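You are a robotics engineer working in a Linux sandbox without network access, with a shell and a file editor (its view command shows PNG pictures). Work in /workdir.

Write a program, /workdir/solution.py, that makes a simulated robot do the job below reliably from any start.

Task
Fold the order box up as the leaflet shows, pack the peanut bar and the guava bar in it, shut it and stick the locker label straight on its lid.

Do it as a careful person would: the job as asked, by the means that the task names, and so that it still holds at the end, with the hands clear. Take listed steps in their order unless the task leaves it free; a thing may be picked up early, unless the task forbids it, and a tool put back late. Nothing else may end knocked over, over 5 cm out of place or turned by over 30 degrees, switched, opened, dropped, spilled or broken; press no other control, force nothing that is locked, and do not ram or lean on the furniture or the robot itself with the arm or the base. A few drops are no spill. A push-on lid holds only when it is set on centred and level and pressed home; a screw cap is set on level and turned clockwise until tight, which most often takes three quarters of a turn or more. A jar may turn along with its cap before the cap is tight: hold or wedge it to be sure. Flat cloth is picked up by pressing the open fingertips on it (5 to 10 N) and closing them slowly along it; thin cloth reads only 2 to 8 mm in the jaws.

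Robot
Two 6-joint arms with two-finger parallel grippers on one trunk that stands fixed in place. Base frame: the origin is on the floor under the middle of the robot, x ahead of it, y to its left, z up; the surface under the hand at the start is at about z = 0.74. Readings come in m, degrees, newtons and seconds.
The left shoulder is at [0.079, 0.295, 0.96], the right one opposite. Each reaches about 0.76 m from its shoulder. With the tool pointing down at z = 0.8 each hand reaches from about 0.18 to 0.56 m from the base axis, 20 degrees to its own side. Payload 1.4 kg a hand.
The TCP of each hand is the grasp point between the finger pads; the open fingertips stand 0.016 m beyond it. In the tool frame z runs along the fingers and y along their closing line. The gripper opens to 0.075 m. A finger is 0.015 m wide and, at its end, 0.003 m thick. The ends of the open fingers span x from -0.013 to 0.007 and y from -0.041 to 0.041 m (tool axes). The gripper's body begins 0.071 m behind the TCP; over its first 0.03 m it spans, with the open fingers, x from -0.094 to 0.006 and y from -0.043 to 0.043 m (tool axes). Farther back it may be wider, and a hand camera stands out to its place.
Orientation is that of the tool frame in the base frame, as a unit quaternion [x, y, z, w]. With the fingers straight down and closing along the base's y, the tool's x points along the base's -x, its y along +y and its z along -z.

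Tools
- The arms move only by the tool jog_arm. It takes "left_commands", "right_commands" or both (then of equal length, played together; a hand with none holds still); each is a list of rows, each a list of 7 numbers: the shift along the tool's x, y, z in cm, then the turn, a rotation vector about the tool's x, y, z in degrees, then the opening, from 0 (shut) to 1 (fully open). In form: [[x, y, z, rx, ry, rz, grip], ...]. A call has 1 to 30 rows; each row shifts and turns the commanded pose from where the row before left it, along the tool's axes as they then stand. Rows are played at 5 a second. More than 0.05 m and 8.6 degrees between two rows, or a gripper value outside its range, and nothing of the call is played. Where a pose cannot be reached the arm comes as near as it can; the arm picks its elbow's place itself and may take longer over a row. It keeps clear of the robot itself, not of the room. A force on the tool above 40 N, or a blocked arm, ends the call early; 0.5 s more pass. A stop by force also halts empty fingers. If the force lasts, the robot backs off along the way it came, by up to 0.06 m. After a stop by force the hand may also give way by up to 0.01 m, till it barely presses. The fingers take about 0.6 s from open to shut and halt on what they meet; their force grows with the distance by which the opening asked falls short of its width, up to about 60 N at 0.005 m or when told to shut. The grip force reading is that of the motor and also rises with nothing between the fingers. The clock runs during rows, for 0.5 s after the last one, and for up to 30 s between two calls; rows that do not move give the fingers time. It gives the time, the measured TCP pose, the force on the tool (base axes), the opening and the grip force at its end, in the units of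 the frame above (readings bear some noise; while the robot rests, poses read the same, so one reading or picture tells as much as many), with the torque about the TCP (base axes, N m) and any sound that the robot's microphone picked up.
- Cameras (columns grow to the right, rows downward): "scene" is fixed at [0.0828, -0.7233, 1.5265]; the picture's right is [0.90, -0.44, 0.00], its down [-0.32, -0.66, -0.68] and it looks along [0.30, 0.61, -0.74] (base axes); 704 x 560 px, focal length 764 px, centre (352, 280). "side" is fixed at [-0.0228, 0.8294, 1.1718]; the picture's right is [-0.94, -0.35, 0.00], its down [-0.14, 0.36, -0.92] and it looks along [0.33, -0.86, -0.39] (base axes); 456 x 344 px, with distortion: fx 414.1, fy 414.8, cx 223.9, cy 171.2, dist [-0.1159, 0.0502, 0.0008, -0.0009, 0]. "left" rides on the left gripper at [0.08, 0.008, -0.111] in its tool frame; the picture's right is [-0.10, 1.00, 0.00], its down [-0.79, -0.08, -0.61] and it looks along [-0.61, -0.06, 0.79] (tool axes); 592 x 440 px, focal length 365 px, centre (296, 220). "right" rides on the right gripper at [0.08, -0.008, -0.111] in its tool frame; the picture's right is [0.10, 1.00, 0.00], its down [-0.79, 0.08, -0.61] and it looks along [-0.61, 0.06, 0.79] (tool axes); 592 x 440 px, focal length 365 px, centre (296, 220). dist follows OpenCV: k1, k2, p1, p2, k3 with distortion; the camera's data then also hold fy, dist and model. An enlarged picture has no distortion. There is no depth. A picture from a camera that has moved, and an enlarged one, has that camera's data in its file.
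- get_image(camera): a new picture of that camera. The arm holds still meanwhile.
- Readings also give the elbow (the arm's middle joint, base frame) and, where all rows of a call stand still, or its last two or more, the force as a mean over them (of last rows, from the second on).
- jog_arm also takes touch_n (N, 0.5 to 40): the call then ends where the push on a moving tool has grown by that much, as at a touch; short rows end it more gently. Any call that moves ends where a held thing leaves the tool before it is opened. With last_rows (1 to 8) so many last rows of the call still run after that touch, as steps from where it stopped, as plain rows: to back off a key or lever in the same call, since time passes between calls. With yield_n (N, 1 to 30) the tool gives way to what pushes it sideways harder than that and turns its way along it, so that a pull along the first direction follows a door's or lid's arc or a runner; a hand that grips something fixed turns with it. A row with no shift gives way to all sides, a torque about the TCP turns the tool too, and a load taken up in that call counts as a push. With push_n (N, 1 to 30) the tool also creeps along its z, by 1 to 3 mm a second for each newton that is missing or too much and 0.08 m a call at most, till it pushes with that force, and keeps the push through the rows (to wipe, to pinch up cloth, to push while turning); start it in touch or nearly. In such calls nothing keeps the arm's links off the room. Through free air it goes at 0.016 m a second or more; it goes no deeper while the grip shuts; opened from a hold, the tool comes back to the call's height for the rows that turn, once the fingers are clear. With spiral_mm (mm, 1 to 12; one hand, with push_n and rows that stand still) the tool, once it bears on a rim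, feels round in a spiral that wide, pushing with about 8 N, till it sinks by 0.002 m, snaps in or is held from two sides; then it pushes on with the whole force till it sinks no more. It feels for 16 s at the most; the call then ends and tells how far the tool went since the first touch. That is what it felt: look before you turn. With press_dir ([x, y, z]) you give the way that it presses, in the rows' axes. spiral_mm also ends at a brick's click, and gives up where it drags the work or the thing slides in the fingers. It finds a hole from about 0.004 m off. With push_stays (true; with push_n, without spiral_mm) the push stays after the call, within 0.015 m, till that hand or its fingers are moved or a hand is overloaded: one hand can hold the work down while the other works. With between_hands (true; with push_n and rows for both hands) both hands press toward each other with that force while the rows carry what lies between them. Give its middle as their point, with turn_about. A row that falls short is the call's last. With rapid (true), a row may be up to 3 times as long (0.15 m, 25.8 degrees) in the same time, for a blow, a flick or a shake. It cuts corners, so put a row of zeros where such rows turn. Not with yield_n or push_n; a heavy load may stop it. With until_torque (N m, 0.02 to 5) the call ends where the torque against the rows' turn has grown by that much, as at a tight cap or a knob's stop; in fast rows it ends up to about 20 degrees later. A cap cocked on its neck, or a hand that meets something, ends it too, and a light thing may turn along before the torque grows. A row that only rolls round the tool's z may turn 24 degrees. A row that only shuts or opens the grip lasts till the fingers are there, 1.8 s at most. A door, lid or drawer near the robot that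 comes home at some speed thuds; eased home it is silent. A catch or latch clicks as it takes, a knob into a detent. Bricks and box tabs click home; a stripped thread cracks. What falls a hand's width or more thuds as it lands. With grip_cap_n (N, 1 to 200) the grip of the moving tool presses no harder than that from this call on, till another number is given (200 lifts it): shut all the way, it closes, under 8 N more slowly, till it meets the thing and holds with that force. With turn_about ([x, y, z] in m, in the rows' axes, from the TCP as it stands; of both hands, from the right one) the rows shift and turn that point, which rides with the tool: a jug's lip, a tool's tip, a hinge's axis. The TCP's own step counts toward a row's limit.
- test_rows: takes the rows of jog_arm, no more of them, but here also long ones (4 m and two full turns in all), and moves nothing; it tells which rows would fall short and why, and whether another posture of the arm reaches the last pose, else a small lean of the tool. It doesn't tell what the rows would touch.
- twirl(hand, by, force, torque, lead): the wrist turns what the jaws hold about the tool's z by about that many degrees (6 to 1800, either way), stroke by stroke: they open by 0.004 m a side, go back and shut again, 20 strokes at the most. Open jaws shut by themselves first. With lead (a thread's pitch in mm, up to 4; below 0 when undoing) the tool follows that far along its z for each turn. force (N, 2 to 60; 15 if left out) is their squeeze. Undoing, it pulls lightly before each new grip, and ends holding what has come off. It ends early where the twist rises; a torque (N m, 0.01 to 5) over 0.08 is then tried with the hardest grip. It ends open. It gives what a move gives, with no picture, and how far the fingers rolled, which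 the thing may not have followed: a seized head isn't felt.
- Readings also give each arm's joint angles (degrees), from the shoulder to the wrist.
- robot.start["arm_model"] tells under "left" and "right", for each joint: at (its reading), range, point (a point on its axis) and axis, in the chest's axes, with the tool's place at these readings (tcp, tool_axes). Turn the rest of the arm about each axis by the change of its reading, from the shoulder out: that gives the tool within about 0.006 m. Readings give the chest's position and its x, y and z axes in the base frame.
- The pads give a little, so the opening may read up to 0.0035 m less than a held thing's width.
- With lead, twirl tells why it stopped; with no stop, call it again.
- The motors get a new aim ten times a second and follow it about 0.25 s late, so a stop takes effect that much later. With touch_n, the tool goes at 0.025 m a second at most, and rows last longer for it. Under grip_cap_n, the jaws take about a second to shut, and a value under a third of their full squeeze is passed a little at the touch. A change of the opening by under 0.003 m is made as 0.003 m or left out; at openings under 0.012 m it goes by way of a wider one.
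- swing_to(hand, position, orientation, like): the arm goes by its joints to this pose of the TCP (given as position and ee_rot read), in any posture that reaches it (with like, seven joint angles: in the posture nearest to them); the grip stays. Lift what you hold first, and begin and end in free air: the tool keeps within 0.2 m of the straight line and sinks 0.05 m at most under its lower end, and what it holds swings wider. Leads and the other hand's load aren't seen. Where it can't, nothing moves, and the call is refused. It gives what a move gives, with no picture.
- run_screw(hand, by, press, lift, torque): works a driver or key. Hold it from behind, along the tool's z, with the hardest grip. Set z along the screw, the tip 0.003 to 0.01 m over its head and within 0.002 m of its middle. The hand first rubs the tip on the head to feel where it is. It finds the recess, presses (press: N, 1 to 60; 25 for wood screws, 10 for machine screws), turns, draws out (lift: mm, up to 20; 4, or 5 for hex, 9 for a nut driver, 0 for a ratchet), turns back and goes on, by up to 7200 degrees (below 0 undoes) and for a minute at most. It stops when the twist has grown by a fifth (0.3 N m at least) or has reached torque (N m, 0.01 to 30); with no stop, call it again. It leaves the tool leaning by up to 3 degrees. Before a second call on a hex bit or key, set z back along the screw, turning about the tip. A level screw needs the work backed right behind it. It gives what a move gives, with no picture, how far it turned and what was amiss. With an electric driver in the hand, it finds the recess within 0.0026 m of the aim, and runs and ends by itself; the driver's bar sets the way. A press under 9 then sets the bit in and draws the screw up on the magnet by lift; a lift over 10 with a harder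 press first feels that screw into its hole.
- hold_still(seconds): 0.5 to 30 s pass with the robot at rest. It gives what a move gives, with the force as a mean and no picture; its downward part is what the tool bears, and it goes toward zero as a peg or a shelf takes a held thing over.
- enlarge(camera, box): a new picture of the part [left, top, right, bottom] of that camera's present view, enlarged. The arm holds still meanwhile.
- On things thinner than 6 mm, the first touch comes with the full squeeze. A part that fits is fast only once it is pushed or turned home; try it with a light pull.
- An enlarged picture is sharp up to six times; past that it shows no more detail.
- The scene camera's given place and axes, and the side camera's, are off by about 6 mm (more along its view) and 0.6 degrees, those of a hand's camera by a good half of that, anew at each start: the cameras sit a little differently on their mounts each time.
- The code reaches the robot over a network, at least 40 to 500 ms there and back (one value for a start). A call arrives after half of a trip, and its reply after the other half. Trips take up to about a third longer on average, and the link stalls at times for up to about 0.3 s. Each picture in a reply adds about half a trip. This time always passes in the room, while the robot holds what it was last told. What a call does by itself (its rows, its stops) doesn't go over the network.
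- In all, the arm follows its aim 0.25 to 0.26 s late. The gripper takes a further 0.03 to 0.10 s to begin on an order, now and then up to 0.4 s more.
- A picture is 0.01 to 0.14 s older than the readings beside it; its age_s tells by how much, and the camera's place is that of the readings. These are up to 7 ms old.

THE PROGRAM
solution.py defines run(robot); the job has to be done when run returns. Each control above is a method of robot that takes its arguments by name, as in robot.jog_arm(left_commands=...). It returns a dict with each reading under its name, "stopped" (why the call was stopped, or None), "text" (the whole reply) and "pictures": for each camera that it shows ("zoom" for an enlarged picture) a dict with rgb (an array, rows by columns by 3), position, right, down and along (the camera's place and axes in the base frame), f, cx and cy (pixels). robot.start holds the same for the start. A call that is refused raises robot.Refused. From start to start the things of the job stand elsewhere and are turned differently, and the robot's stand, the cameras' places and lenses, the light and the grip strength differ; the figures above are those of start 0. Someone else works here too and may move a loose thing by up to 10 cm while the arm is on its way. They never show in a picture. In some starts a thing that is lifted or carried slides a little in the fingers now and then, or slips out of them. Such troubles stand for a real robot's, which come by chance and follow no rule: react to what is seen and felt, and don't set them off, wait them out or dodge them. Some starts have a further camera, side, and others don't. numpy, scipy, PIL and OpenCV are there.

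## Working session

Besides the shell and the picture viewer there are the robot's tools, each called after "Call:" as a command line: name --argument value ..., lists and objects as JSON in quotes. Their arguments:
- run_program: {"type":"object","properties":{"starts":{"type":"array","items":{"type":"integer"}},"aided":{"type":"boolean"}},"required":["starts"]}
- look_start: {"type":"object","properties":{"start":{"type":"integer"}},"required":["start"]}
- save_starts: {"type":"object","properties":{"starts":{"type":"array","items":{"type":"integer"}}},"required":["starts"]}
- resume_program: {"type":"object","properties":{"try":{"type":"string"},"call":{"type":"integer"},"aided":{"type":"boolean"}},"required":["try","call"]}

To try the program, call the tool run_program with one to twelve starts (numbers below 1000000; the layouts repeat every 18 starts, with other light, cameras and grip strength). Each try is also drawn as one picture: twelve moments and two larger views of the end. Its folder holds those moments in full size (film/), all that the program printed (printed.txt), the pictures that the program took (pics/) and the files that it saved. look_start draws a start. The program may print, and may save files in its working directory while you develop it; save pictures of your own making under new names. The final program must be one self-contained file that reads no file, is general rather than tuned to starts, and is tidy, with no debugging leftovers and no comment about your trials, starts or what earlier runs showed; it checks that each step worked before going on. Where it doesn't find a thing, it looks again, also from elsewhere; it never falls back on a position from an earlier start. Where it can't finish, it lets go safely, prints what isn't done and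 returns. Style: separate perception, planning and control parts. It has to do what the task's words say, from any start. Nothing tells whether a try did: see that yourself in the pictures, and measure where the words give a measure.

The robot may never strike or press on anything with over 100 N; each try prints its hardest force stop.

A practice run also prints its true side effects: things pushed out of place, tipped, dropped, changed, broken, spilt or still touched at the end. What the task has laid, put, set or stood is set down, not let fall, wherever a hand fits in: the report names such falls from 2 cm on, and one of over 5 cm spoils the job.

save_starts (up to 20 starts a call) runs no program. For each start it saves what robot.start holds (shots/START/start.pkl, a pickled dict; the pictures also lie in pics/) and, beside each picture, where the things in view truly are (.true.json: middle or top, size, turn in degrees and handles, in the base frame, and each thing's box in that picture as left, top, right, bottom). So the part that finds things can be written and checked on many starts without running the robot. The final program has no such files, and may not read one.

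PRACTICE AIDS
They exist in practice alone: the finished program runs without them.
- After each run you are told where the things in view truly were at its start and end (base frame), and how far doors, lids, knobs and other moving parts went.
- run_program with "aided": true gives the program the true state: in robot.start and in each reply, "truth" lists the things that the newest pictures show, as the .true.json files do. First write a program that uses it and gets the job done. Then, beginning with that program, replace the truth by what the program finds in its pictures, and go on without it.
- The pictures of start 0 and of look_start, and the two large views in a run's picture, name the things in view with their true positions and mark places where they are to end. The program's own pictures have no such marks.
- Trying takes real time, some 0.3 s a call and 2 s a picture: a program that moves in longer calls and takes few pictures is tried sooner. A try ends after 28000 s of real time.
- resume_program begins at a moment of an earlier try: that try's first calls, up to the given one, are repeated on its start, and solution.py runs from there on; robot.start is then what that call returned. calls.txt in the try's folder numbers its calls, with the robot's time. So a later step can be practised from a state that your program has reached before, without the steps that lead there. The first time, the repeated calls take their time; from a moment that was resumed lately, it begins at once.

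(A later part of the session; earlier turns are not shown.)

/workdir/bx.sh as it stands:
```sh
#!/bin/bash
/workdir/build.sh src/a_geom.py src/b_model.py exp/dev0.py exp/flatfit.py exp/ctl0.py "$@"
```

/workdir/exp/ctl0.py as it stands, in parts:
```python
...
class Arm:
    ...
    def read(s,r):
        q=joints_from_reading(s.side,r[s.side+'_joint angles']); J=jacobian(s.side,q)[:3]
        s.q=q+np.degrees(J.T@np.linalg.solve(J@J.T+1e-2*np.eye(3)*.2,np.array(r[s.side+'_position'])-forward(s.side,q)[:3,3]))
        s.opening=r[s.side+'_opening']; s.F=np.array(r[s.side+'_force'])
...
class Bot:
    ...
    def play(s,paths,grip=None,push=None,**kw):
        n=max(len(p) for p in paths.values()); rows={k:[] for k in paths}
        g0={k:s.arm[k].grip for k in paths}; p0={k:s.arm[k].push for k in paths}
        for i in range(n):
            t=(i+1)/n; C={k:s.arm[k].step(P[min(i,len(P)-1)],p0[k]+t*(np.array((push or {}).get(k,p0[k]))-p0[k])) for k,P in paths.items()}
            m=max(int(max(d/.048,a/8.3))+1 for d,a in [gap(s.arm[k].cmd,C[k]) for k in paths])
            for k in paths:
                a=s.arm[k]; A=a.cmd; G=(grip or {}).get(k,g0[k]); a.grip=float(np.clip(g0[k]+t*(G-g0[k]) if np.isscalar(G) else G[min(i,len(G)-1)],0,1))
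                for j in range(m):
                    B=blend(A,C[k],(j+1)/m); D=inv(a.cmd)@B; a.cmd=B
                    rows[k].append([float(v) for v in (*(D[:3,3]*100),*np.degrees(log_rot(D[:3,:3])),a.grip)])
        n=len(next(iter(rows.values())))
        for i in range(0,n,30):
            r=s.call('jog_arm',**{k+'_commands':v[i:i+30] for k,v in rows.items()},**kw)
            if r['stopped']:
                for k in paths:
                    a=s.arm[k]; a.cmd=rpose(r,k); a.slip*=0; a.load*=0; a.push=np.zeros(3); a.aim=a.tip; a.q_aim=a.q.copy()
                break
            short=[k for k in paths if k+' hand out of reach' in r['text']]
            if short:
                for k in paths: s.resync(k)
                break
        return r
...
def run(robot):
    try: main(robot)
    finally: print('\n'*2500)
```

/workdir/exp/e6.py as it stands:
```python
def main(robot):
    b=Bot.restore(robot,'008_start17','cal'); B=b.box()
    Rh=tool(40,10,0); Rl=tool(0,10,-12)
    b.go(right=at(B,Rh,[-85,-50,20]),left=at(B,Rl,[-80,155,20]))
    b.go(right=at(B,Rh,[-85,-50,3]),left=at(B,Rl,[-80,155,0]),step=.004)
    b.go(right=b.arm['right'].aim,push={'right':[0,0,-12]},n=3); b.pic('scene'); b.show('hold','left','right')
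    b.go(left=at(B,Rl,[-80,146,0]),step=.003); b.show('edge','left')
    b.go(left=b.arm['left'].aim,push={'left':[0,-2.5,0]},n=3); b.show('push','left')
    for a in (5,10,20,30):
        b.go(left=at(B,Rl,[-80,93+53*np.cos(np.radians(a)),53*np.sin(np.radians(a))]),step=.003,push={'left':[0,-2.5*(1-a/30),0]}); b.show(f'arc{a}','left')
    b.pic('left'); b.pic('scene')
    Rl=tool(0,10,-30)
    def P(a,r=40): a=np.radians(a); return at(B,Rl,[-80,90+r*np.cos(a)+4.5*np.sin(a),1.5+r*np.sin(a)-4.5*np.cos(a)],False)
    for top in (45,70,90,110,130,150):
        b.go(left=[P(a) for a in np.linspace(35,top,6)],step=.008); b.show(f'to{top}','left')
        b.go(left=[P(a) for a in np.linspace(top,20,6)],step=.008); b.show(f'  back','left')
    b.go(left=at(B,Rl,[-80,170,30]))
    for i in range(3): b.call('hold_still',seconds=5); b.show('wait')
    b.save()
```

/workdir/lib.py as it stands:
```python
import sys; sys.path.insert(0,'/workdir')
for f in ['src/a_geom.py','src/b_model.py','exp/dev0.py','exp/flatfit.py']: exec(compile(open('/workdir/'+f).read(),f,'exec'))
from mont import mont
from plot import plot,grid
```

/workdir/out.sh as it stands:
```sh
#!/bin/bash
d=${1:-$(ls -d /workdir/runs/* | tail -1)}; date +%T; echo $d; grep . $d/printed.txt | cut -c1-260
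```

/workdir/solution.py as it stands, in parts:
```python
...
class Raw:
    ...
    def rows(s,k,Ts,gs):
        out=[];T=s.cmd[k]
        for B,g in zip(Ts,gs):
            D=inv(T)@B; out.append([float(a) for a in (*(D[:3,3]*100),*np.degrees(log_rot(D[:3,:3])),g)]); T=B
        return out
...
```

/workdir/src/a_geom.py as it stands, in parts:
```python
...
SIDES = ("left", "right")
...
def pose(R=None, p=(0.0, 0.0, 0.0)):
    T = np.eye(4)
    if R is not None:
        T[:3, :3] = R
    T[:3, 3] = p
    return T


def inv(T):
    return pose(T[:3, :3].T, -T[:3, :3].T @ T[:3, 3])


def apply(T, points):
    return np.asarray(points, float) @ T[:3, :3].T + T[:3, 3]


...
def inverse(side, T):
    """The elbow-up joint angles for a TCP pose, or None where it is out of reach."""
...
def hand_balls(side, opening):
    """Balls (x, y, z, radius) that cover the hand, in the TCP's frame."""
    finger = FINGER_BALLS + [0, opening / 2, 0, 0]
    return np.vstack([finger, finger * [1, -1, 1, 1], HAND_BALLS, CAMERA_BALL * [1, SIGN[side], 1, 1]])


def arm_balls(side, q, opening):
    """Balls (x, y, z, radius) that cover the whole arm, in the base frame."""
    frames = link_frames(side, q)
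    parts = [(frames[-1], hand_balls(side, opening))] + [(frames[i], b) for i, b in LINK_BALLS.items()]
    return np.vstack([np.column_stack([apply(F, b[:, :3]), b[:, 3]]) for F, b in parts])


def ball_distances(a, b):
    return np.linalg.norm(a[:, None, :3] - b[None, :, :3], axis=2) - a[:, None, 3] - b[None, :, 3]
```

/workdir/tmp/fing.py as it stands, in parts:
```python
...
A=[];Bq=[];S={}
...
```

Call:
resume_program --try "008_start17" --call 30 --aided true

```text
start 17: the program crashed; ended at 49 s after 4 calls; force stops 0; side effects: none; picture: runs/009_start17/film.png
truly, at the start (base frame, m): order box middle [0.329, 0.022, 0.741], turned -93.0 degrees; peanut bar middle [0.217, 0.393, 0.748], turned 100.0 degrees; order box inside top [0.333, 0.022, 0.743], turned -93.0 degrees; guava bar middle [0.435, 0.34, 0.748], turned 19.0 degrees; locker label middle [0.405, -0.236, 0.815], turned -94.0 degrees; order box right front ear middle [0.238, -0.088, 0.741], turned to -0.0 degrees (shut 90.0, open 0.0); order box front wall middle [0.244, 0.027, 0.741], turned to 0.0 degrees (shut 90.0, open 0.0); order box right outer wall middle [0.322, -0.1, 0.741], turned to -0.0 degrees (shut 90.0, open 0.0); order box right wall top middle [0.32, -0.133, 0.741], turned to 0.0 degrees (shut 90.0, open 0.0); order box left inner wall middle [0.341, 0.208, 0.741], turned to 0.0 degrees (shut 90.0, open 0.0); order box right inner wall middle [0.318, -0.164, 0.741], turned to 0.0 degrees (shut 90.0, open 0.0); order box left wall top middle [0.339, 0.177, 0.741], turned to 0.0 degrees (shut 90.0, open 0.0); order box right back ear middle [0.406, -0.098, 0.741], turned to 0.0 degrees (shut 90.0, open 0.0); order box back wall middle [0.415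, 0.017, 0.741], turned to -0.0 degrees (shut 90.0, open 0.0); order box left outer wall middle [0.337, 0.144, 0.741], turned to -0.0 degrees (shut 90.0, open 0.0); order box left front ear middle [0.252, 0.142, 0.741], turned to -0.0 degrees (shut 90.0, open 0.0)
truly, at the end (base frame, m): order box middle [0.329, 0.022, 0.741], turned -93.0 degrees; peanut bar middle [0.217, 0.393, 0.748], turned 100.0 degrees; order box inside top [0.333, 0.022, 0.743], turned -93.0 degrees; guava bar middle [0.435, 0.34, 0.748], turned 19.0 degrees; locker label middle [0.405, -0.236, 0.815], turned -94.0 degrees; order box left front ear middle [0.252, 0.142, 0.741], turned to -0.0 degrees (shut 90.0, open 0.0); order box front wall middle [0.244, 0.027, 0.741], turned to 0.0 degrees (shut 90.0, open 0.0); order box right front ear middle [0.238, -0.088, 0.741], turned to -0.0 degrees (shut 90.0, open 0.0); order box left wall top middle [0.339, 0.177, 0.741], turned to 0.0 degrees (shut 90.0, open 0.0); order box left inner wall middle [0.341, 0.208, 0.741], turned to 0.0 degrees (shut 90.0, open 0.0); order box left outer wall middle [0.337, 0.144, 0.741], turned to -0.0 degrees (shut 90.0, open 0.0); order box right outer wall middle [0.322, -0.1, 0.741], turned to -0.0 degrees (shut 90.0, open 0.0); order box right inner wall middle [0.318, -0.164, 0.741], turned to 0.0 degrees (shut 90.0, open 0.0); order box left back ear middle [0.42, 0.131, 0.741], turned to 0.0 degrees (shut 90.0, open 0.0); order box back wall middle [0.415, 0.017, 0.741], turned to -0.0 degrees (shut 90.0, open 0.0); order box right back ear middle [0.406, -0.098, 0.741], turned to 0.0 degrees (shut 90.0, open 0.0)
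truly, parts that move: order box right front ear turns from 90 (shut) to 0 (open) degrees: -0 at the start, -0 to -0 on the way, -0 at the end; order box front wall turns from 90 (shut) to 0 (open) degrees: 0 at the start, 0 to 0 on the way, 0 at the end; order box right outer wall turns from 90 (shut) to 0 (open) degrees: -0 at the start, -0 to -0 on the way, -0 at the end; order box right wall top turns from 90 (shut) to 0 (open) degrees: 0 at the start, 0 to 0 on the way, 0 at the end; order box left inner wall turns from 90 (shut) to 0 (open) degrees: 0 at the start, 0 to 0 on the way, 0 at the end; order box right inner wall turns from 90 (shut) to 0 (open) degrees: 0 at the start, 0 to 0 on the way, 0 at the end; order box left wall top turns from 90 (shut) to 0 (open) degrees: 0 at the start, 0 to 0 on the way, 0 at the end; order box right back ear turns from 90 (shut) to 0 (open) degrees: 0 at the start, 0 to 0 on the way, 0 at the end

















































































































































































































































































































































































































































































































































































































































































































































































































































































































































































































































































































































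Traceback (most recent call last):
  File "solution.py", line 573, in run
    try: main(robot)
         ~~~~^^^^^^^
  File "solution.py", line 581, in main
    b.go(right=at(B,Rh,[-85,-50,3]),left=at(B,Rl,[-80,155,0]),step=.004)
    ~~~~^^^^^^^^^^^^^^^^^^^^^^^^^^^^^^^^^^^^^^^^^^^^^^^^^^^^^^^^^^^^^^^^
  File "solution.py", line 493, in go
    return s.play(paths,grip,push,**kw)
           ~~~~~~^^^^^^^^^^^^^^^^^^^^^^
  File "solution.py", line 478, in play
    for k in paths: s.resync(k)
                    ~~~~~~~~^^^
  File "solution.py", line 483, in resync
    s.call('swing_to',hand=k,position=list(T[:3,3]),orientation=list(Rotation.from_matrix(T[:3,:3]).as_quat()),like=joints_to_reading(k,a.q))
    ~~~~~~^^^^^^^^^^^^^^^^^^^^^^^^^^^^^^^^^^^^^^^^^^^^^^^^^^^^^^^^^^^^^^^^^^^^^^^^^^^^^^^^^^^^^^^^^^^^^^^^^^^^^^^^^^^^^^^^^^^^^^^^^^^^^^^^^^^
  File "solution.py", line 451, in call
    r=getattr(s.r,name)(**kw); s.n+=1; s.note(r)
Refused: it found no way there; nothing moved
```

```bash
/workdir/out.sh
```

```text
05:19:22
/workdir/runs/009_start17
  >> 32 left hand out of reach, approached as far as the arm can: row 1 (row 1: the arm would meet the robot's body; short by 0.017 m and 3.0 degrees)
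  >> 32 right hand out of reach, approached as far as the arm can: row 1 (row 1: the arm would meet the robot's body; short by 0.013 m and 1.0 degrees)
Traceback (most recent call last):
  File "solution.py", line 573, in run
    try: main(robot)
         ~~~~^^^^^^^
  File "solution.py", line 581, in main
    b.go(right=at(B,Rh,[-85,-50,3]),left=at(B,Rl,[-80,155,0]),step=.004)
    ~~~~^^^^^^^^^^^^^^^^^^^^^^^^^^^^^^^^^^^^^^^^^^^^^^^^^^^^^^^^^^^^^^^^
  File "solution.py", line 493, in go
    return s.play(paths,grip,push,**kw)
           ~~~~~~^^^^^^^^^^^^^^^^^^^^^^
  File "solution.py", line 478, in play
    for k in paths: s.resync(k)
                    ~~~~~~~~^^^
  File "solution.py", line 483, in resync
    s.call('swing_to',hand=k,position=list(T[:3,3]),orientation=list(Rotation.from_matrix(T[:3,:3]).as_quat()),like=joints_to_reading(k,a.q))
    ~~~~~~^^^^^^^^^^^^^^^^^^^^^^^^^^^^^^^^^^^^^^^^^^^^^^^^^^^^^^^^^^^^^^^^^^^^^^^^^^^^^^^^^^^^^^^^^^^^^^^^^^^^^^^^^^^^^^^^^^^^^^^^^^^^^^^^^^^
  File "solution.py", line 451, in call
    r=getattr(s.r,name)(**kw); s.n+=1; s.note(r)
Refused: it found no way there; nothing moved
```

```bash
cd /workdir && python3 - <<'EOF'
exec(open('/workdir/lib.py').read())
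def hit(p,uv,z):
    r=p['along']+p['right']*(uv[0]-p['cx'])/p['f']+p['down']*(uv[1]-p['cy'])/p['f']; return p['position']+r*(z-p['position'][2])/r[2]
for st,pts in ((1,[(456,394),(624,395)]),(2,[(602,430)]),(10,[(449,413),(634,468)]),(7,[(351,425),(262,473)])):
    p=pickle.load(open(f'shots/{st}/start.pkl','rb'))['pictures']['scene']
    print([hit(p,u,.893) for u in pts])
    if st==1: print([hit(p,(458,423),z) for z in (.85,.84,.83)])
EOF
cat >> src/a_geom.py <<'EOF'


def block_distances(balls, frame, half):
    """How far each ball is from a block with the given middle pose and half sizes."""
    d = np.abs(apply(inv(frame), balls[:, :3])) - half
    return np.linalg.norm(np.maximum(d, 0), axis=1) + np.minimum(d.max(axis=1), 0) - balls[:, 3]


SHELF = (pose(p=(0.03, 0.0, 0.868)), np.array([0.12, 0.49, 0.026]))  # the plate that both arms stand on
HAND_COUNT = len(hand_balls("left", 0.0))
EOF
python3 - <<'EOF'
s=open('/workdir/exp/ctl0.py').read()
s=s.replace("""            m=max(int(max(d/.048""","""            A={k:arm_balls(k,inverse(k,C[k]) if k in C else s.arm[k].q,s.arm[k].grip*.075) for k in SIDES}
            worst=np.minimum(worst,[ball_distances(A['left'],A['right']).min()]+[block_distances(A[k][:HAND_COUNT],*SHELF).min() for k in SIDES])
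            m=max(int(max(d/.048""").replace("        g0={k:s.arm[k].grip","        worst=np.ones(3); g0={k:s.arm[k].grip").replace("        n=len(next(iter(rows.values())))","        if worst.min()<0.003: print('CLEARANCE',s.n+1,np.round(worst*1e3))\n        n=len(next(iter(rows.values())))")
s=s.replace("""    finally: print('\\n'*2500)""","""    except Exception:
        import traceback,sys; traceback.print_exc(file=sys.stdout)
    print('\\n'*2500)""")
open('/workdir/exp/ctl0.py','w').write(s)
EOF
cat > dry.py <<'EOF'
import sys,os,io,contextlib; os.chdir('/workdir/tmp')
G={'__name__':'sol'}; exec(compile(open('/workdir/solution.py').read(),'solution.py','exec'),G)
Bot=G['Bot']; np=G['np']
def call(s,name,**kw):
    s.n+=1
    if name=='jog_arm':
        for a in s.arm.values(): a.q=a.q_aim.copy(); a.opening=a.grip*.075
    return dict(stopped=None,text='',pictures={'x':s.fixed['scene']})
Bot.call=call; Bot.show=lambda s,tag='',*a: print(s.n,tag,end='; '); Bot.save=lambda s:None; Bot.checkpoint=lambda s,n:None; G['DRY']=True
G['main'](None); print()
EOF
sed -i 's/Rh=tool(40,10,0); Rl=tool(0,10,-12)/Rh=tool(70,15,0); Rl=tool(-90,12,0)/; s/Rl=tool(0,10,-30)/Rl=tool(-90,40,0)/' exp/e6.py; ./bx.sh exp/e6.py; python3 dry.py
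```

```text
[array([0.1509, 0.4796, 0.893 ]), array([-0.0809,  0.4796,  0.893 ])]
[array([0.1461, 0.4928, 0.85  ]), array([0.1443, 0.4832, 0.84  ]), array([0.1425, 0.4735, 0.83  ])]
[array([0.1979, 0.4461, 0.893 ])]
[array([0.1568, 0.4737, 0.893 ]), array([-0.0717,  0.4651,  0.893 ])]
[array([ 0.1451, -0.4582,  0.893 ]), array([-0.0856, -0.4666,  0.893 ])]
34 hold; 35 edge; 36 push; 37 arc5; 38 arc10; 39 arc20; 40 arc30; 43 to45; 44   back; 45 to70; 46   back; 47 to90; 48   back; 49 to110; 50   back; 51 to130; 52   back; 53 to150; 54   back; 56 wait; 57 wait; 58 wait; 
```

Call:
resume_program --try "008_start17" --call 30 --aided true

```text
start 17: the program ran to its end; ended at 110 s after 29 calls; force stops 0; side effects: ob box front is still touched; picture: runs/010_start17/film.png
truly, at the start (base frame, m): order box middle [0.329, 0.022, 0.741], turned -93.0 degrees; peanut bar middle [0.217, 0.393, 0.748], turned 100.0 degrees; order box inside top [0.333, 0.022, 0.743], turned -93.0 degrees; guava bar middle [0.435, 0.34, 0.748], turned 19.0 degrees; locker label middle [0.405, -0.236, 0.815], turned -94.0 degrees; order box right front ear middle [0.238, -0.088, 0.741], turned to -0.0 degrees (shut 90.0, open 0.0); order box front wall middle [0.244, 0.027, 0.741], turned to 0.0 degrees (shut 90.0, open 0.0); order box right outer wall middle [0.322, -0.1, 0.741], turned to -0.0 degrees (shut 90.0, open 0.0); order box right wall top middle [0.32, -0.133, 0.741], turned to 0.0 degrees (shut 90.0, open 0.0); order box left inner wall middle [0.341, 0.208, 0.741], turned to 0.0 degrees (shut 90.0, open 0.0); order box right inner wall middle [0.318, -0.164, 0.741], turned to 0.0 degrees (shut 90.0, open 0.0); order box left wall top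 middle [0.339, 0.177, 0.741], turned to 0.0 degrees (shut 90.0, open 0.0); order box right back ear middle [0.406, -0.098, 0.741], turned to 0.0 degrees (shut 90.0, open 0.0); order box back wall middle [0.415, 0.017, 0.741], turned to -0.0 degrees (shut 90.0, open 0.0); order box left outer wall middle [0.337, 0.144, 0.741], turned to -0.0 degrees (shut 90.0, open 0.0); order box left front ear middle [0.252, 0.142, 0.741], turned to -0.0 degrees (shut 90.0, open 0.0)
truly, at the end (base frame, m): order box middle [0.329, 0.022, 0.742], turned -93.0 degrees; peanut bar middle [0.217, 0.393, 0.748], turned 100.0 degrees; order box inside top [0.333, 0.022, 0.743], turned -93.0 degrees; guava bar middle [0.435, 0.34, 0.748], turned 19.0 degrees; locker label middle [0.405, -0.236, 0.815], turned -94.0 degrees; order box front wall middle [0.244, 0.027, 0.741], turned to -0.0 degrees (shut 90.0, open 0.0); order box right front ear middle [0.238, -0.088, 0.742], turned to 0.0 degrees (shut 90.0, open 0.0); order box left front ear middle [0.252, 0.142, 0.742], turned to -0.0 degrees (shut 90.0, open 0.0); order box left inner wall middle [0.341, 0.208, 0.742], turned to -0.0 degrees (shut 90.0, open 0.0); order box left wall top middle [0.339, 0.177, 0.742], turned to -0.0 degrees (shut 90.0, open 0.0); order box left outer wall middle [0.337, 0.144, 0.742], turned to -0.0 degrees (shut 90.0, open 0.0); order box right outer wall middle [0.322, -0.1, 0.742], turned to 0.0 degrees (shut 90.0, open 0.0); order box right wall top middle [0.32, -0.133, 0.742], turned to -0.0 degrees (shut 90.0, open 0.0); order box right inner wall middle [0.318, -0.164, 0.742], turned to -0.0 degrees (shut 90.0, open 0.0); order box left back ear middle [0.42, 0.131, 0.742], turned to -0.0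 degrees (shut 90.0, open 0.0); order box right back ear middle [0.406, -0.098, 0.742], turned to 0.0 degrees (shut 90.0, open 0.0)
truly, parts that move: order box right front ear turns from 90 (shut) to 0 (open) degrees: -0 at the start, -0 to -0 on the way, 0 at the end; order box front wall turns from 90 (shut) to 0 (open) degrees: 0 at the start, 0 to 0 on the way, -0 at the end; order box right outer wall turns from 90 (shut) to 0 (open) degrees: -0 at the start, -0 to -0 on the way, 0 at the end; order box right wall top turns from 90 (shut) to 0 (open) degrees: 0 at the start, 0 to 0 on the way, -0 at the end; order box left inner wall turns from 90 (shut) to 0 (open) degrees: 0 at the start, 0 to 0 on the way, -0 at the end; order box right inner wall turns from 90 (shut) to 0 (open) degrees: 0 at the start, 0 to 0 on the way, -0 at the end; order box left wall top turns from 90 (shut) to 0 (open) degrees: 0 at the start, 0 to 0 on the way, -0 at the end; order box right back ear turns from 90 (shut) to 0 (open) degrees: 0 at the start, 0 to 0 on the way, 0 at the end
```

```bash
/workdir/out.sh
```

```text
05:22:04
/workdir/runs/010_start17
34 hold box [0.329, 0.022, 0.742] -3 t0 | l [-83.2 156. 3.3] e[-3.1 1.2 1.9] w[ 0.8 -0.5 -4. ] | r [-87.2 -52.9 6.4] e[-2.3 -2.8 1.6] w[ 0.3 0.4 -14.3]
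35 edge box [0.329, 0.022, 0.742] -3 t0 | l [-83.9 156.2 2.9] e[-3.3 10.4 1.4] w[ 0.6 -2.2 -4.4]
36 push box [0.329, 0.022, 0.742] -3 t0 | l [-83.4 155.7 3. ] e[-2.9 9.9 1.5] w[ 0.6 -5. -4.7]
37 arc5 box [0.329, 0.022, 0.742] -3 t0 | l [-73.1 136.9 10.1] e[ 6.4 -9.3 4. ] w[ 0.5 -1.5 -4.2]
38 arc10 box [0.329, 0.022, 0.742] -3 t0 | l [-71.8 135.2 13.8] e[ 7.6 -10.5 3.1] w[-0.1 -0.6 -1.9]
39 arc20 box [0.329, 0.022, 0.742] -3 t0 | l [-73.7 136.6 22.5] e[ 5.9 -6.5 2.9] w[ 0.1 -0.1 -2.2]
40 arc30 box [0.329, 0.022, 0.742] -3 t0 | l [-77. 138.1 29.4] e[ 2.9 -1. 1.4] w[ 0. -0. -1.3]
43 to45 box [0.329, 0.022, 0.742] -3 t0 | l [-75.9 122.8 27.8] e[4.2 1.1 1.2] w[-0. -2.2 -2.6]
44 back box [0.329, 0.022, 0.742] -3 t0 | l [-84.3 131.3 9.7] e[-4.1 2.4 -1.2] w[ 0.4 -0.5 -0.4]
45 to70 box [0.329, 0.022, 0.742] -3 t0 | l [-75.8 106.2 39.1] e[ 4.1 -2. 1.5] w[-0.1 0. -0.2]
46 back box [0.329, 0.022, 0.742] -3 t0 | l [-84.3 131. 9.8] e[-4.2 2.1 -1.2] w[ 0.6 -0.3 -0.5]
47 to90 box [0.329, 0.022, 0.742] -3 t0 | l [-76.3 93.3 42.4] e[ 3.7 -1.4 0.9] w[-0. 0.2 0.3]
48 back box [0.329, 0.022, 0.742] -3 t0 | l [-84.8 129.6 9.8] e[-4.7 0.7 -1.2] w[0.5 0.6 0.8]
49 to110 box [0.329, 0.022, 0.742] -3 t0 | l [-79.4 79.9 40.2] e[ 0.6 -0.7 -0.4] w[-0.1 0.6 1.4]
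50 back box [0.329, 0.022, 0.742] -3 t0 | l [-84.1 130.9 9.7] e[-4. 2. -1.2] w[ 0.5 -0.5 -0.3]
51 to130 box [0.329, 0.022, 0.742] -3 t0 | l [-78.8 67.6 34.7] e[ 1.2 -0.2 -0.3] w[0.1 0.3 0.8]
52 back box [0.329, 0.022, 0.742] -3 t0 | l [-84.3 131.2 9.7] e[-4.2 2.4 -1.3] w[ 0.9 -1. -1.1]
  >> 53 left hand out of reach, approached as far as the arm can: row 17 (row 17: the arm would meet the other arm; short by 0.003 m and 0.0 degrees)
54 to150 box [0.329, 0.022, 0.742] -3 t0 | l [-78. 59.5 25.9] e[0. 0. 0.] w[-0.2 -0. -0.2]
55 back box [0.329, 0.022, 0.742] -3 t0 | l [-85.2 130.6 9.7] e[-5.1 1.8 -1.2] w[ 0.5 -0.5 -0.3]
57 wait box [0.329, 0.022, 0.742] -3 t0 
58 wait box [0.329, 0.022, 0.742] -3 t0 
59 wait box [0.329, 0.022, 0.742] -3 t0 
```

```bash
cd /workdir && ls . exp src runs
```

```text
.:
__pycache__
build.sh
bx.sh
dry.py
exp
lib.py
mont.py
out.sh
pics
plot.py
runs
shots
solution.py
src
start0
tmp

exp:
ctl0.py
dev0.py
e1.py
e2.py
e3.py
e4.py
e5.py
e6.py
flatfit.py

runs:
002_start6
003_start4
004_start17
004_start4
004_start5
005_start17
005_start5
006_start17
007_start1
008_start17
009_start17
010_start17

src:
a_geom.py
b_model.py
```

```bash
cd /workdir && cat src/a_geom.py src/b_model.py
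```

```text
import numpy as np
import cv2
from scipy.spatial.transform import Rotation

# ----------------------------------------------------------------------------------------------
# Geometry: poses are 4 x 4 matrices, lengths in m, angles in degrees
# ----------------------------------------------------------------------------------------------

X, Y, Z = np.eye(3)
SIDES = ("left", "right")
SIGN = {"left": 1.0, "right": -1.0}
OTHER = {"left": "right", "right": "left"}


def unit(v):
    v = np.asarray(v, float)
    return v / np.linalg.norm(v)


def rotvec(v):
    """The rotation matrix of a rotation vector in radians."""
    return cv2.Rodrigues(np.asarray(v, float))[0]


def rot(axis, degrees):
    return rotvec(np.asarray(axis, float) * np.radians(degrees))


def log_rot(R):
    return Rotation.from_matrix(R).as_rotvec()


def pose(R=None, p=(0.0, 0.0, 0.0)):
    T = np.eye(4)
    if R is not None:
        T[:3, :3] = R
    T[:3, 3] = p
    return T


def inv(T):
    return pose(T[:3, :3].T, -T[:3, :3].T @ T[:3, 3])


def apply(T, points):
    return np.asarray(points, float) @ T[:3, :3].T + T[:3, 3]


def shifted(T, by):
    return pose(T[:3, :3], T[:3, 3] + by)


def turn_about(point, axis, degrees):
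    R = rot(axis, degrees)
    return pose(R, point - R @ np.asarray(point, float))


def gap(A, B):
    """Distance and angle between two poses."""
    cosine = (np.trace(A[:3, :3].T @ B[:3, :3]) - 1) / 2
    return np.linalg.norm(A[:3, 3] - B[:3, 3]), np.degrees(np.arccos(np.clip(cosine, -1, 1)))


def blend(A, B, s):
    R = A[:3, :3] @ rotvec(s * log_rot(A[:3, :3].T @ B[:3, :3]))
    return pose(R, (1 - s) * A[:3, 3] + s * B[:3, 3])


def wrap(degrees, period=360.0):
    return (degrees + period / 2) % period - period / 2


# ----------------------------------------------------------------------------------------------
# Arm kinematics
# ----------------------------------------------------------------------------------------------

ARM_BASE = {"left": np.array([0.06, 0.3, 0.96]), "right": np.array([0.06, -0.3, 0.96])}
LINKS = np.array([[0, 0, 0], [0.02, 0, 0], [0, 0, 0.264], [0.245, 0, 0.06], [0.074, 0, 0], [0, 0, 0]], float)
JOINT_AXES = np.array([Z, Y, Y, Y, Z, X])
FLANGE_TO_TCP = pose(np.array([-Z, Y, X]).T, (0.1663, 0.0, -0.044))
TCP_TO_TIP = pose(p=(0.0, 0.0, 0.016))
LINK_MASSES = [(1, 1.47, (0, 0, 0.13)), (2, 0.98, (0.12, 0, 0.054)), (3, 0.47, (0.054, 0, 0.04)),
               (4, 0.4, (0, 0, 0)), (5, 0.7, (0.075, 0, 0))]
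JOINT_LOW = np.array([-140.0, -84.0, -84.0, -84.0, -84.0, -114.0])
JOINT_HIGH = np.array([140.0, 114.0, 81.0, 84.0, 84.0, 114.0])


def joints_from_reading(side, reading):
    s = SIGN[side]
    a = reading
    return np.array([-s * a[0], a[1], a[3] - 90, a[4], s * (a[5] - 90), -s * a[6]])


def joints_to_reading(side, q):
    s = SIGN[side]
    return [float(a) for a in (-s * q[0], q[1], 0, q[2] + 90, q[3], 90 + s * q[4], -s * q[5])]


def link_frames(side, q):
    """The frames after each of the six joints, and that of the TCP."""
    T, frames = pose(p=ARM_BASE[side]), []
    for link, axis, angle in zip(LINKS, JOINT_AXES, q):
        T = T @ pose(rot(axis, angle), link)
        frames.append(T)
    return frames + [T @ FLANGE_TO_TCP]


def forward(side, q):
    return link_frames(side, q)[-1]


def inverse(side, T):
    """The elbow-up joint angles for a TCP pose, or None where it is out of reach."""
    F = T @ inv(FLANGE_TO_TCP)
    w = F[:3, 3] - ARM_BASE[side]
    yaw = np.arctan2(w[1], w[0])
    M = rotvec(-yaw * Z) @ F[:3, :3]
    pitch = np.arctan2(-M[2, 0], M[0, 0])
    swing = np.arcsin(np.clip(M[1, 0], -1, 1))
    roll = np.arctan2(-M[1, 2], M[1, 1])
    r = np.hypot(w[0], w[1]) - LINKS[1, 0] - LINKS[4, 0] * np.cos(pitch)
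    h = w[2] + LINKS[4, 0] * np.sin(pitch)
    upper, fore = LINKS[2, 2], np.linalg.norm(LINKS[3])
    cosine = (r * r + h * h - upper ** 2 - fore ** 2) / (2 * upper * fore)
    if abs(cosine) > 1:
        return None
    bend = np.arccos(cosine)
    shoulder = np.arctan2(r, h) - np.arctan2(fore * np.sin(bend), upper + fore * np.cos(bend))
    elbow = bend - np.arctan2(LINKS[3, 0], LINKS[3, 2])
    return np.degrees([yaw, shoulder, elbow, pitch - shoulder - elbow, swing, roll])


def joint_margin(side, T):
    """Degrees left to the nearest joint's end; negative where the pose can't be reached."""
    q = inverse(side, T)
    return -90.0 if q is None else float(min((q - JOINT_LOW).min(), (JOINT_HIGH - q).min()))


def jacobian(side, q):
    """TCP velocity (linear, angular) for each joint's radian."""
    frames = link_frames(side, q)
    axes = np.array([F[:3, :3] @ a for F, a in zip(frames, JOINT_AXES)])
    arms = frames[-1][:3, 3] - np.array([F[:3, 3] for F in frames[:6]])
    return np.vstack([np.cross(axes, arms).T, axes.T])


def gravity_torque(side, q):
    frames, torque = link_frames(side, q), np.zeros(6)
    axes = np.array([F[:3, :3] @ a for F, a in zip(frames, JOINT_AXES)])
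    origins = np.array([F[:3, 3] for F in frames[:6]])
    for link, mass, centre in LINK_MASSES:
        arms = apply(frames[link], centre) - origins[:link + 1]
        torque[:link + 1] += 9.81 * mass * (arms[:, 0] * axes[:link + 1, 1] - arms[:, 1] * axes[:link + 1, 0])
    return torque


def chain_of_balls(a, b, count):
    return np.linspace(a, b, count) / 1000


FINGER_BALLS = np.vstack([chain_of_balls((3, 1.5, 12, 3), (0, 3, -10, 6), 4),
                          chain_of_balls((-2, 5, -20, 8), (-7, 12, -52, 13), 4),
                          chain_of_balls((-3, 1.5, 12, 3), (-17, 3, -11, 6), 4),
                          chain_of_balls((-22, 5, -21, 8), (-42, 10, -52, 13), 4),
                          chain_of_balls((-25, 12, -54, 13), (-80, 8, -62, 12), 4)])
HAND_BALLS = np.vstack([chain_of_balls((x, -30, -77, 17), (x, 30, -77, 17), 4) for x in (-80, -56, -32, -9)]
                       + [chain_of_balls((-44, 0, -105, 32), (-44, 0, -180, 32), 5),
                          chain_of_balls((-80, 0, -100, 15), (-80, 0, -100, 15), 1),
                          chain_of_balls((0, 0, -122, 9), (65, 0, -122, 9), 6)])
CAMERA_BALL = np.array([0.088, 0.009, -0.122, 0.019])
LINK_BALLS = {1: chain_of_balls((0, 0, 0, 38), (0, 0, 264, 42), 8),
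              2: chain_of_balls((30, 0, 55, 36), (245, 0, 60, 34), 8),
              3: np.vstack([chain_of_balls((74, 0, 58, 34), (74, 0, 76, 34), 2),
                            chain_of_balls((25, 0, 0, 36), (52, 0, 72, 28), 3)])}


def hand_balls(side, opening):
    """Balls (x, y, z, radius) that cover the hand, in the TCP's frame."""
    finger = FINGER_BALLS + [0, opening / 2, 0, 0]
    return np.vstack([finger, finger * [1, -1, 1, 1], HAND_BALLS, CAMERA_BALL * [1, SIGN[side], 1, 1]])


def arm_balls(side, q, opening):
    """Balls (x, y, z, radius) that cover the whole arm, in the base frame."""
    frames = link_frames(side, q)
    parts = [(frames[-1], hand_balls(side, opening))] + [(frames[i], b) for i, b in LINK_BALLS.items()]
    return np.vstack([np.column_stack([apply(F, b[:, :3]), b[:, 3]]) for F, b in parts])


def ball_distances(a, b):
    return np.linalg.norm(a[:, None, :3] - b[None, :, :3], axis=2) - a[:, None, 3] - b[None, :, 3]


def block_distances(balls, frame, half):
    """How far each ball is from a block with the given middle pose and half sizes."""
    d = np.abs(apply(inv(frame), balls[:, :3])) - half
    return np.linalg.norm(np.maximum(d, 0), axis=1) + np.minimum(d.max(axis=1), 0) - balls[:, 3]


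SHELF = (pose(p=(0.03, 0.0, 0.868)), np.array([0.12, 0.49, 0.026]))  # the plate that both arms stand on
HAND_COUNT = len(hand_balls("left", 0.0))
# ----------------------------------------------------------------------------------------------
# The order box: rigid panels on creases. Its frame lies in the middle of the bottom panel,
# with x toward the lid, y to the left and z up.
# ----------------------------------------------------------------------------------------------

CARD = 0.003  # thickness of the board


class Panel:
    """A panel as it lies in the flat blank. Corners are in mm; a third entry marks that the
    edge from that corner on is a crease and not a cut."""

    def __init__(self, parent, pivot, axis, corners, holes=()):
        self.parent = parent
        self.pivot = np.array([pivot[0], pivot[1], 0.0]) / 1000
        self.axis = np.asarray(axis, float)
        self.outline = np.array([[c[0], c[1], 0.0] for c in corners]) / 1000
        self.holes = [np.array([[c[0], c[1], 0.0] for c in hole]) / 1000 for hole in holes]
        samples = [self._sample(self.outline, [len(c) == 2 for c in corners], 1.0)]
        samples += [self._sample(hole, [True] * len(hole), -1.0) for hole in self.holes]
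        self.edge_points = np.vstack([s[0] for s in samples])
        self.edge_normals = np.vstack([s[1] for s in samples])

    @staticmethod
    def _sample(loop, is_cut, outward, spacing=0.004):
        following = np.roll(loop, -1, axis=0)
        outward *= np.sign(np.cross(loop, following)[:, 2].sum())
        points, normals = [np.zeros((0, 3))], [np.zeros((0, 3))]
        for a, b, cut in zip(loop, following, is_cut):
            n = int(np.linalg.norm(b - a) / spacing + 0.1)
            if cut and n:
                points.append(a + np.outer((np.arange(n) + 0.5) / n, b - a))
                normals.append(np.tile(outward * np.cross(unit(b - a), Z), (n, 1)))
        return np.vstack(points), np.vstack(normals)


def make_panels():
    c = "crease"
    notch = [(-115.3 + 10.5 * np.sin(a), 10.5 * np.cos(a)) for a in np.linspace(0, np.pi, 7)]
    corner = [(255 + 22 * np.sin(a), 55.7 + 22 * np.cos(a)) for a in np.linspace(0, np.pi / 2, 6)]
    slots = [[(a * 18, b * 84.6), (a * 42, b * 84.6), (a * 42, b * 89), (a * 18, b * 89)]
             for a in (1, -1) for b in (1, -1)]
    panels = {
        "bottom": Panel(None, (0, 0), Z, [(56.5, 93.2, c), (-56.5, 93.2, c), (-56.5, -93.2, c), (56.5, -93.2, c)],
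                        slots),
        "front": Panel("bottom", (-56.5, 0), Y,
                       [(-56.5, 90, c), (-115.3, 90)] + notch + [(-115.3, -90, c), (-56.5, -90, c)]),
        "back": Panel("bottom", (56.5, 0), -Y, [(56.5, 90, c), (114.2, 90, c), (114.2, -90, c), (56.5, -90, c)]),
        "lid": Panel("back", (114.2, 0), -Y, [(114.2, 82, c), (223.6, 82, c), (223.6, -82, c), (114.2, -82, c)]),
        "tuck": Panel("lid", (223.6, 0), -Y,
                      [(223.6, 77.7)] + corner + [(u, -v) for u, v in corner[::-1]] + [(223.6, -77.7, c)]),
    }
    ear = [(113, 90), (111.1, 118.2), (96.9, 143), (64, 143), (59.5, 138.4), (59.5, 90, c)]
    wing = [(218.8, 82), (201.5, 131.5), (164, 131.5), (149, 122.8), (137, 113.8), (126.2, 103), (120, 92.4),
            (118, 82, c)]
    inner = [(54.3, 158.1), (51, 215), (41, 215), (39, 218.3), (21, 218.3), (19, 215)]
    inner += [(-u, v) for u, v in inner[:0:-1]] + [(-54.3, 158.1, c)]
    outer = [(58.3, 93.2), (58.3, 151.3, c), (-58.3, 151.3), (-58.3, 93.2, c)]
    top = [(54.5, 151.3), (54.5, 158.1, c), (-54.5, 158.1), (-54.5, 151.3, c)]
    for side, s in SIGN.items():
        def mirrored(corners, along=1.0):
            return [(along * p[0], s * p[1]) + tuple(p[2:]) for p in corners]
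        panels[side + " front ear"] = Panel("front", (0, s * 90), s * X, mirrored(ear, -1.0))
        panels[side + " back ear"] = Panel("back", (0, s * 90), s * X, mirrored(ear))
        panels[side + " wing"] = Panel("lid", (0, s * 82), s * X, mirrored(wing))
        panels[side + " outer"] = Panel("bottom", (0, s * 93.2), s * X, mirrored(outer))
        panels[side + " top"] = Panel(side + " outer", (0, s * 151.3), s * X, mirrored(top))
        panels[side + " inner"] = Panel(side + " top", (0, s * 158.1), s * X, mirrored(inner))
    return panels


PANELS = make_panels()
CREASES = [name for name in PANELS if name != "bottom"]


def panel_frames(angles, box=np.eye(4)):
    """For each panel, the pose that carries its points in the flat blank to where they are."""
    frames = {"bottom": box}
    for name in CREASES:
        panel = PANELS[name]
        frames[name] = frames[panel.parent] @ turn_about(panel.pivot, panel.axis, angles.get(name, 0.0))
    return frames
```

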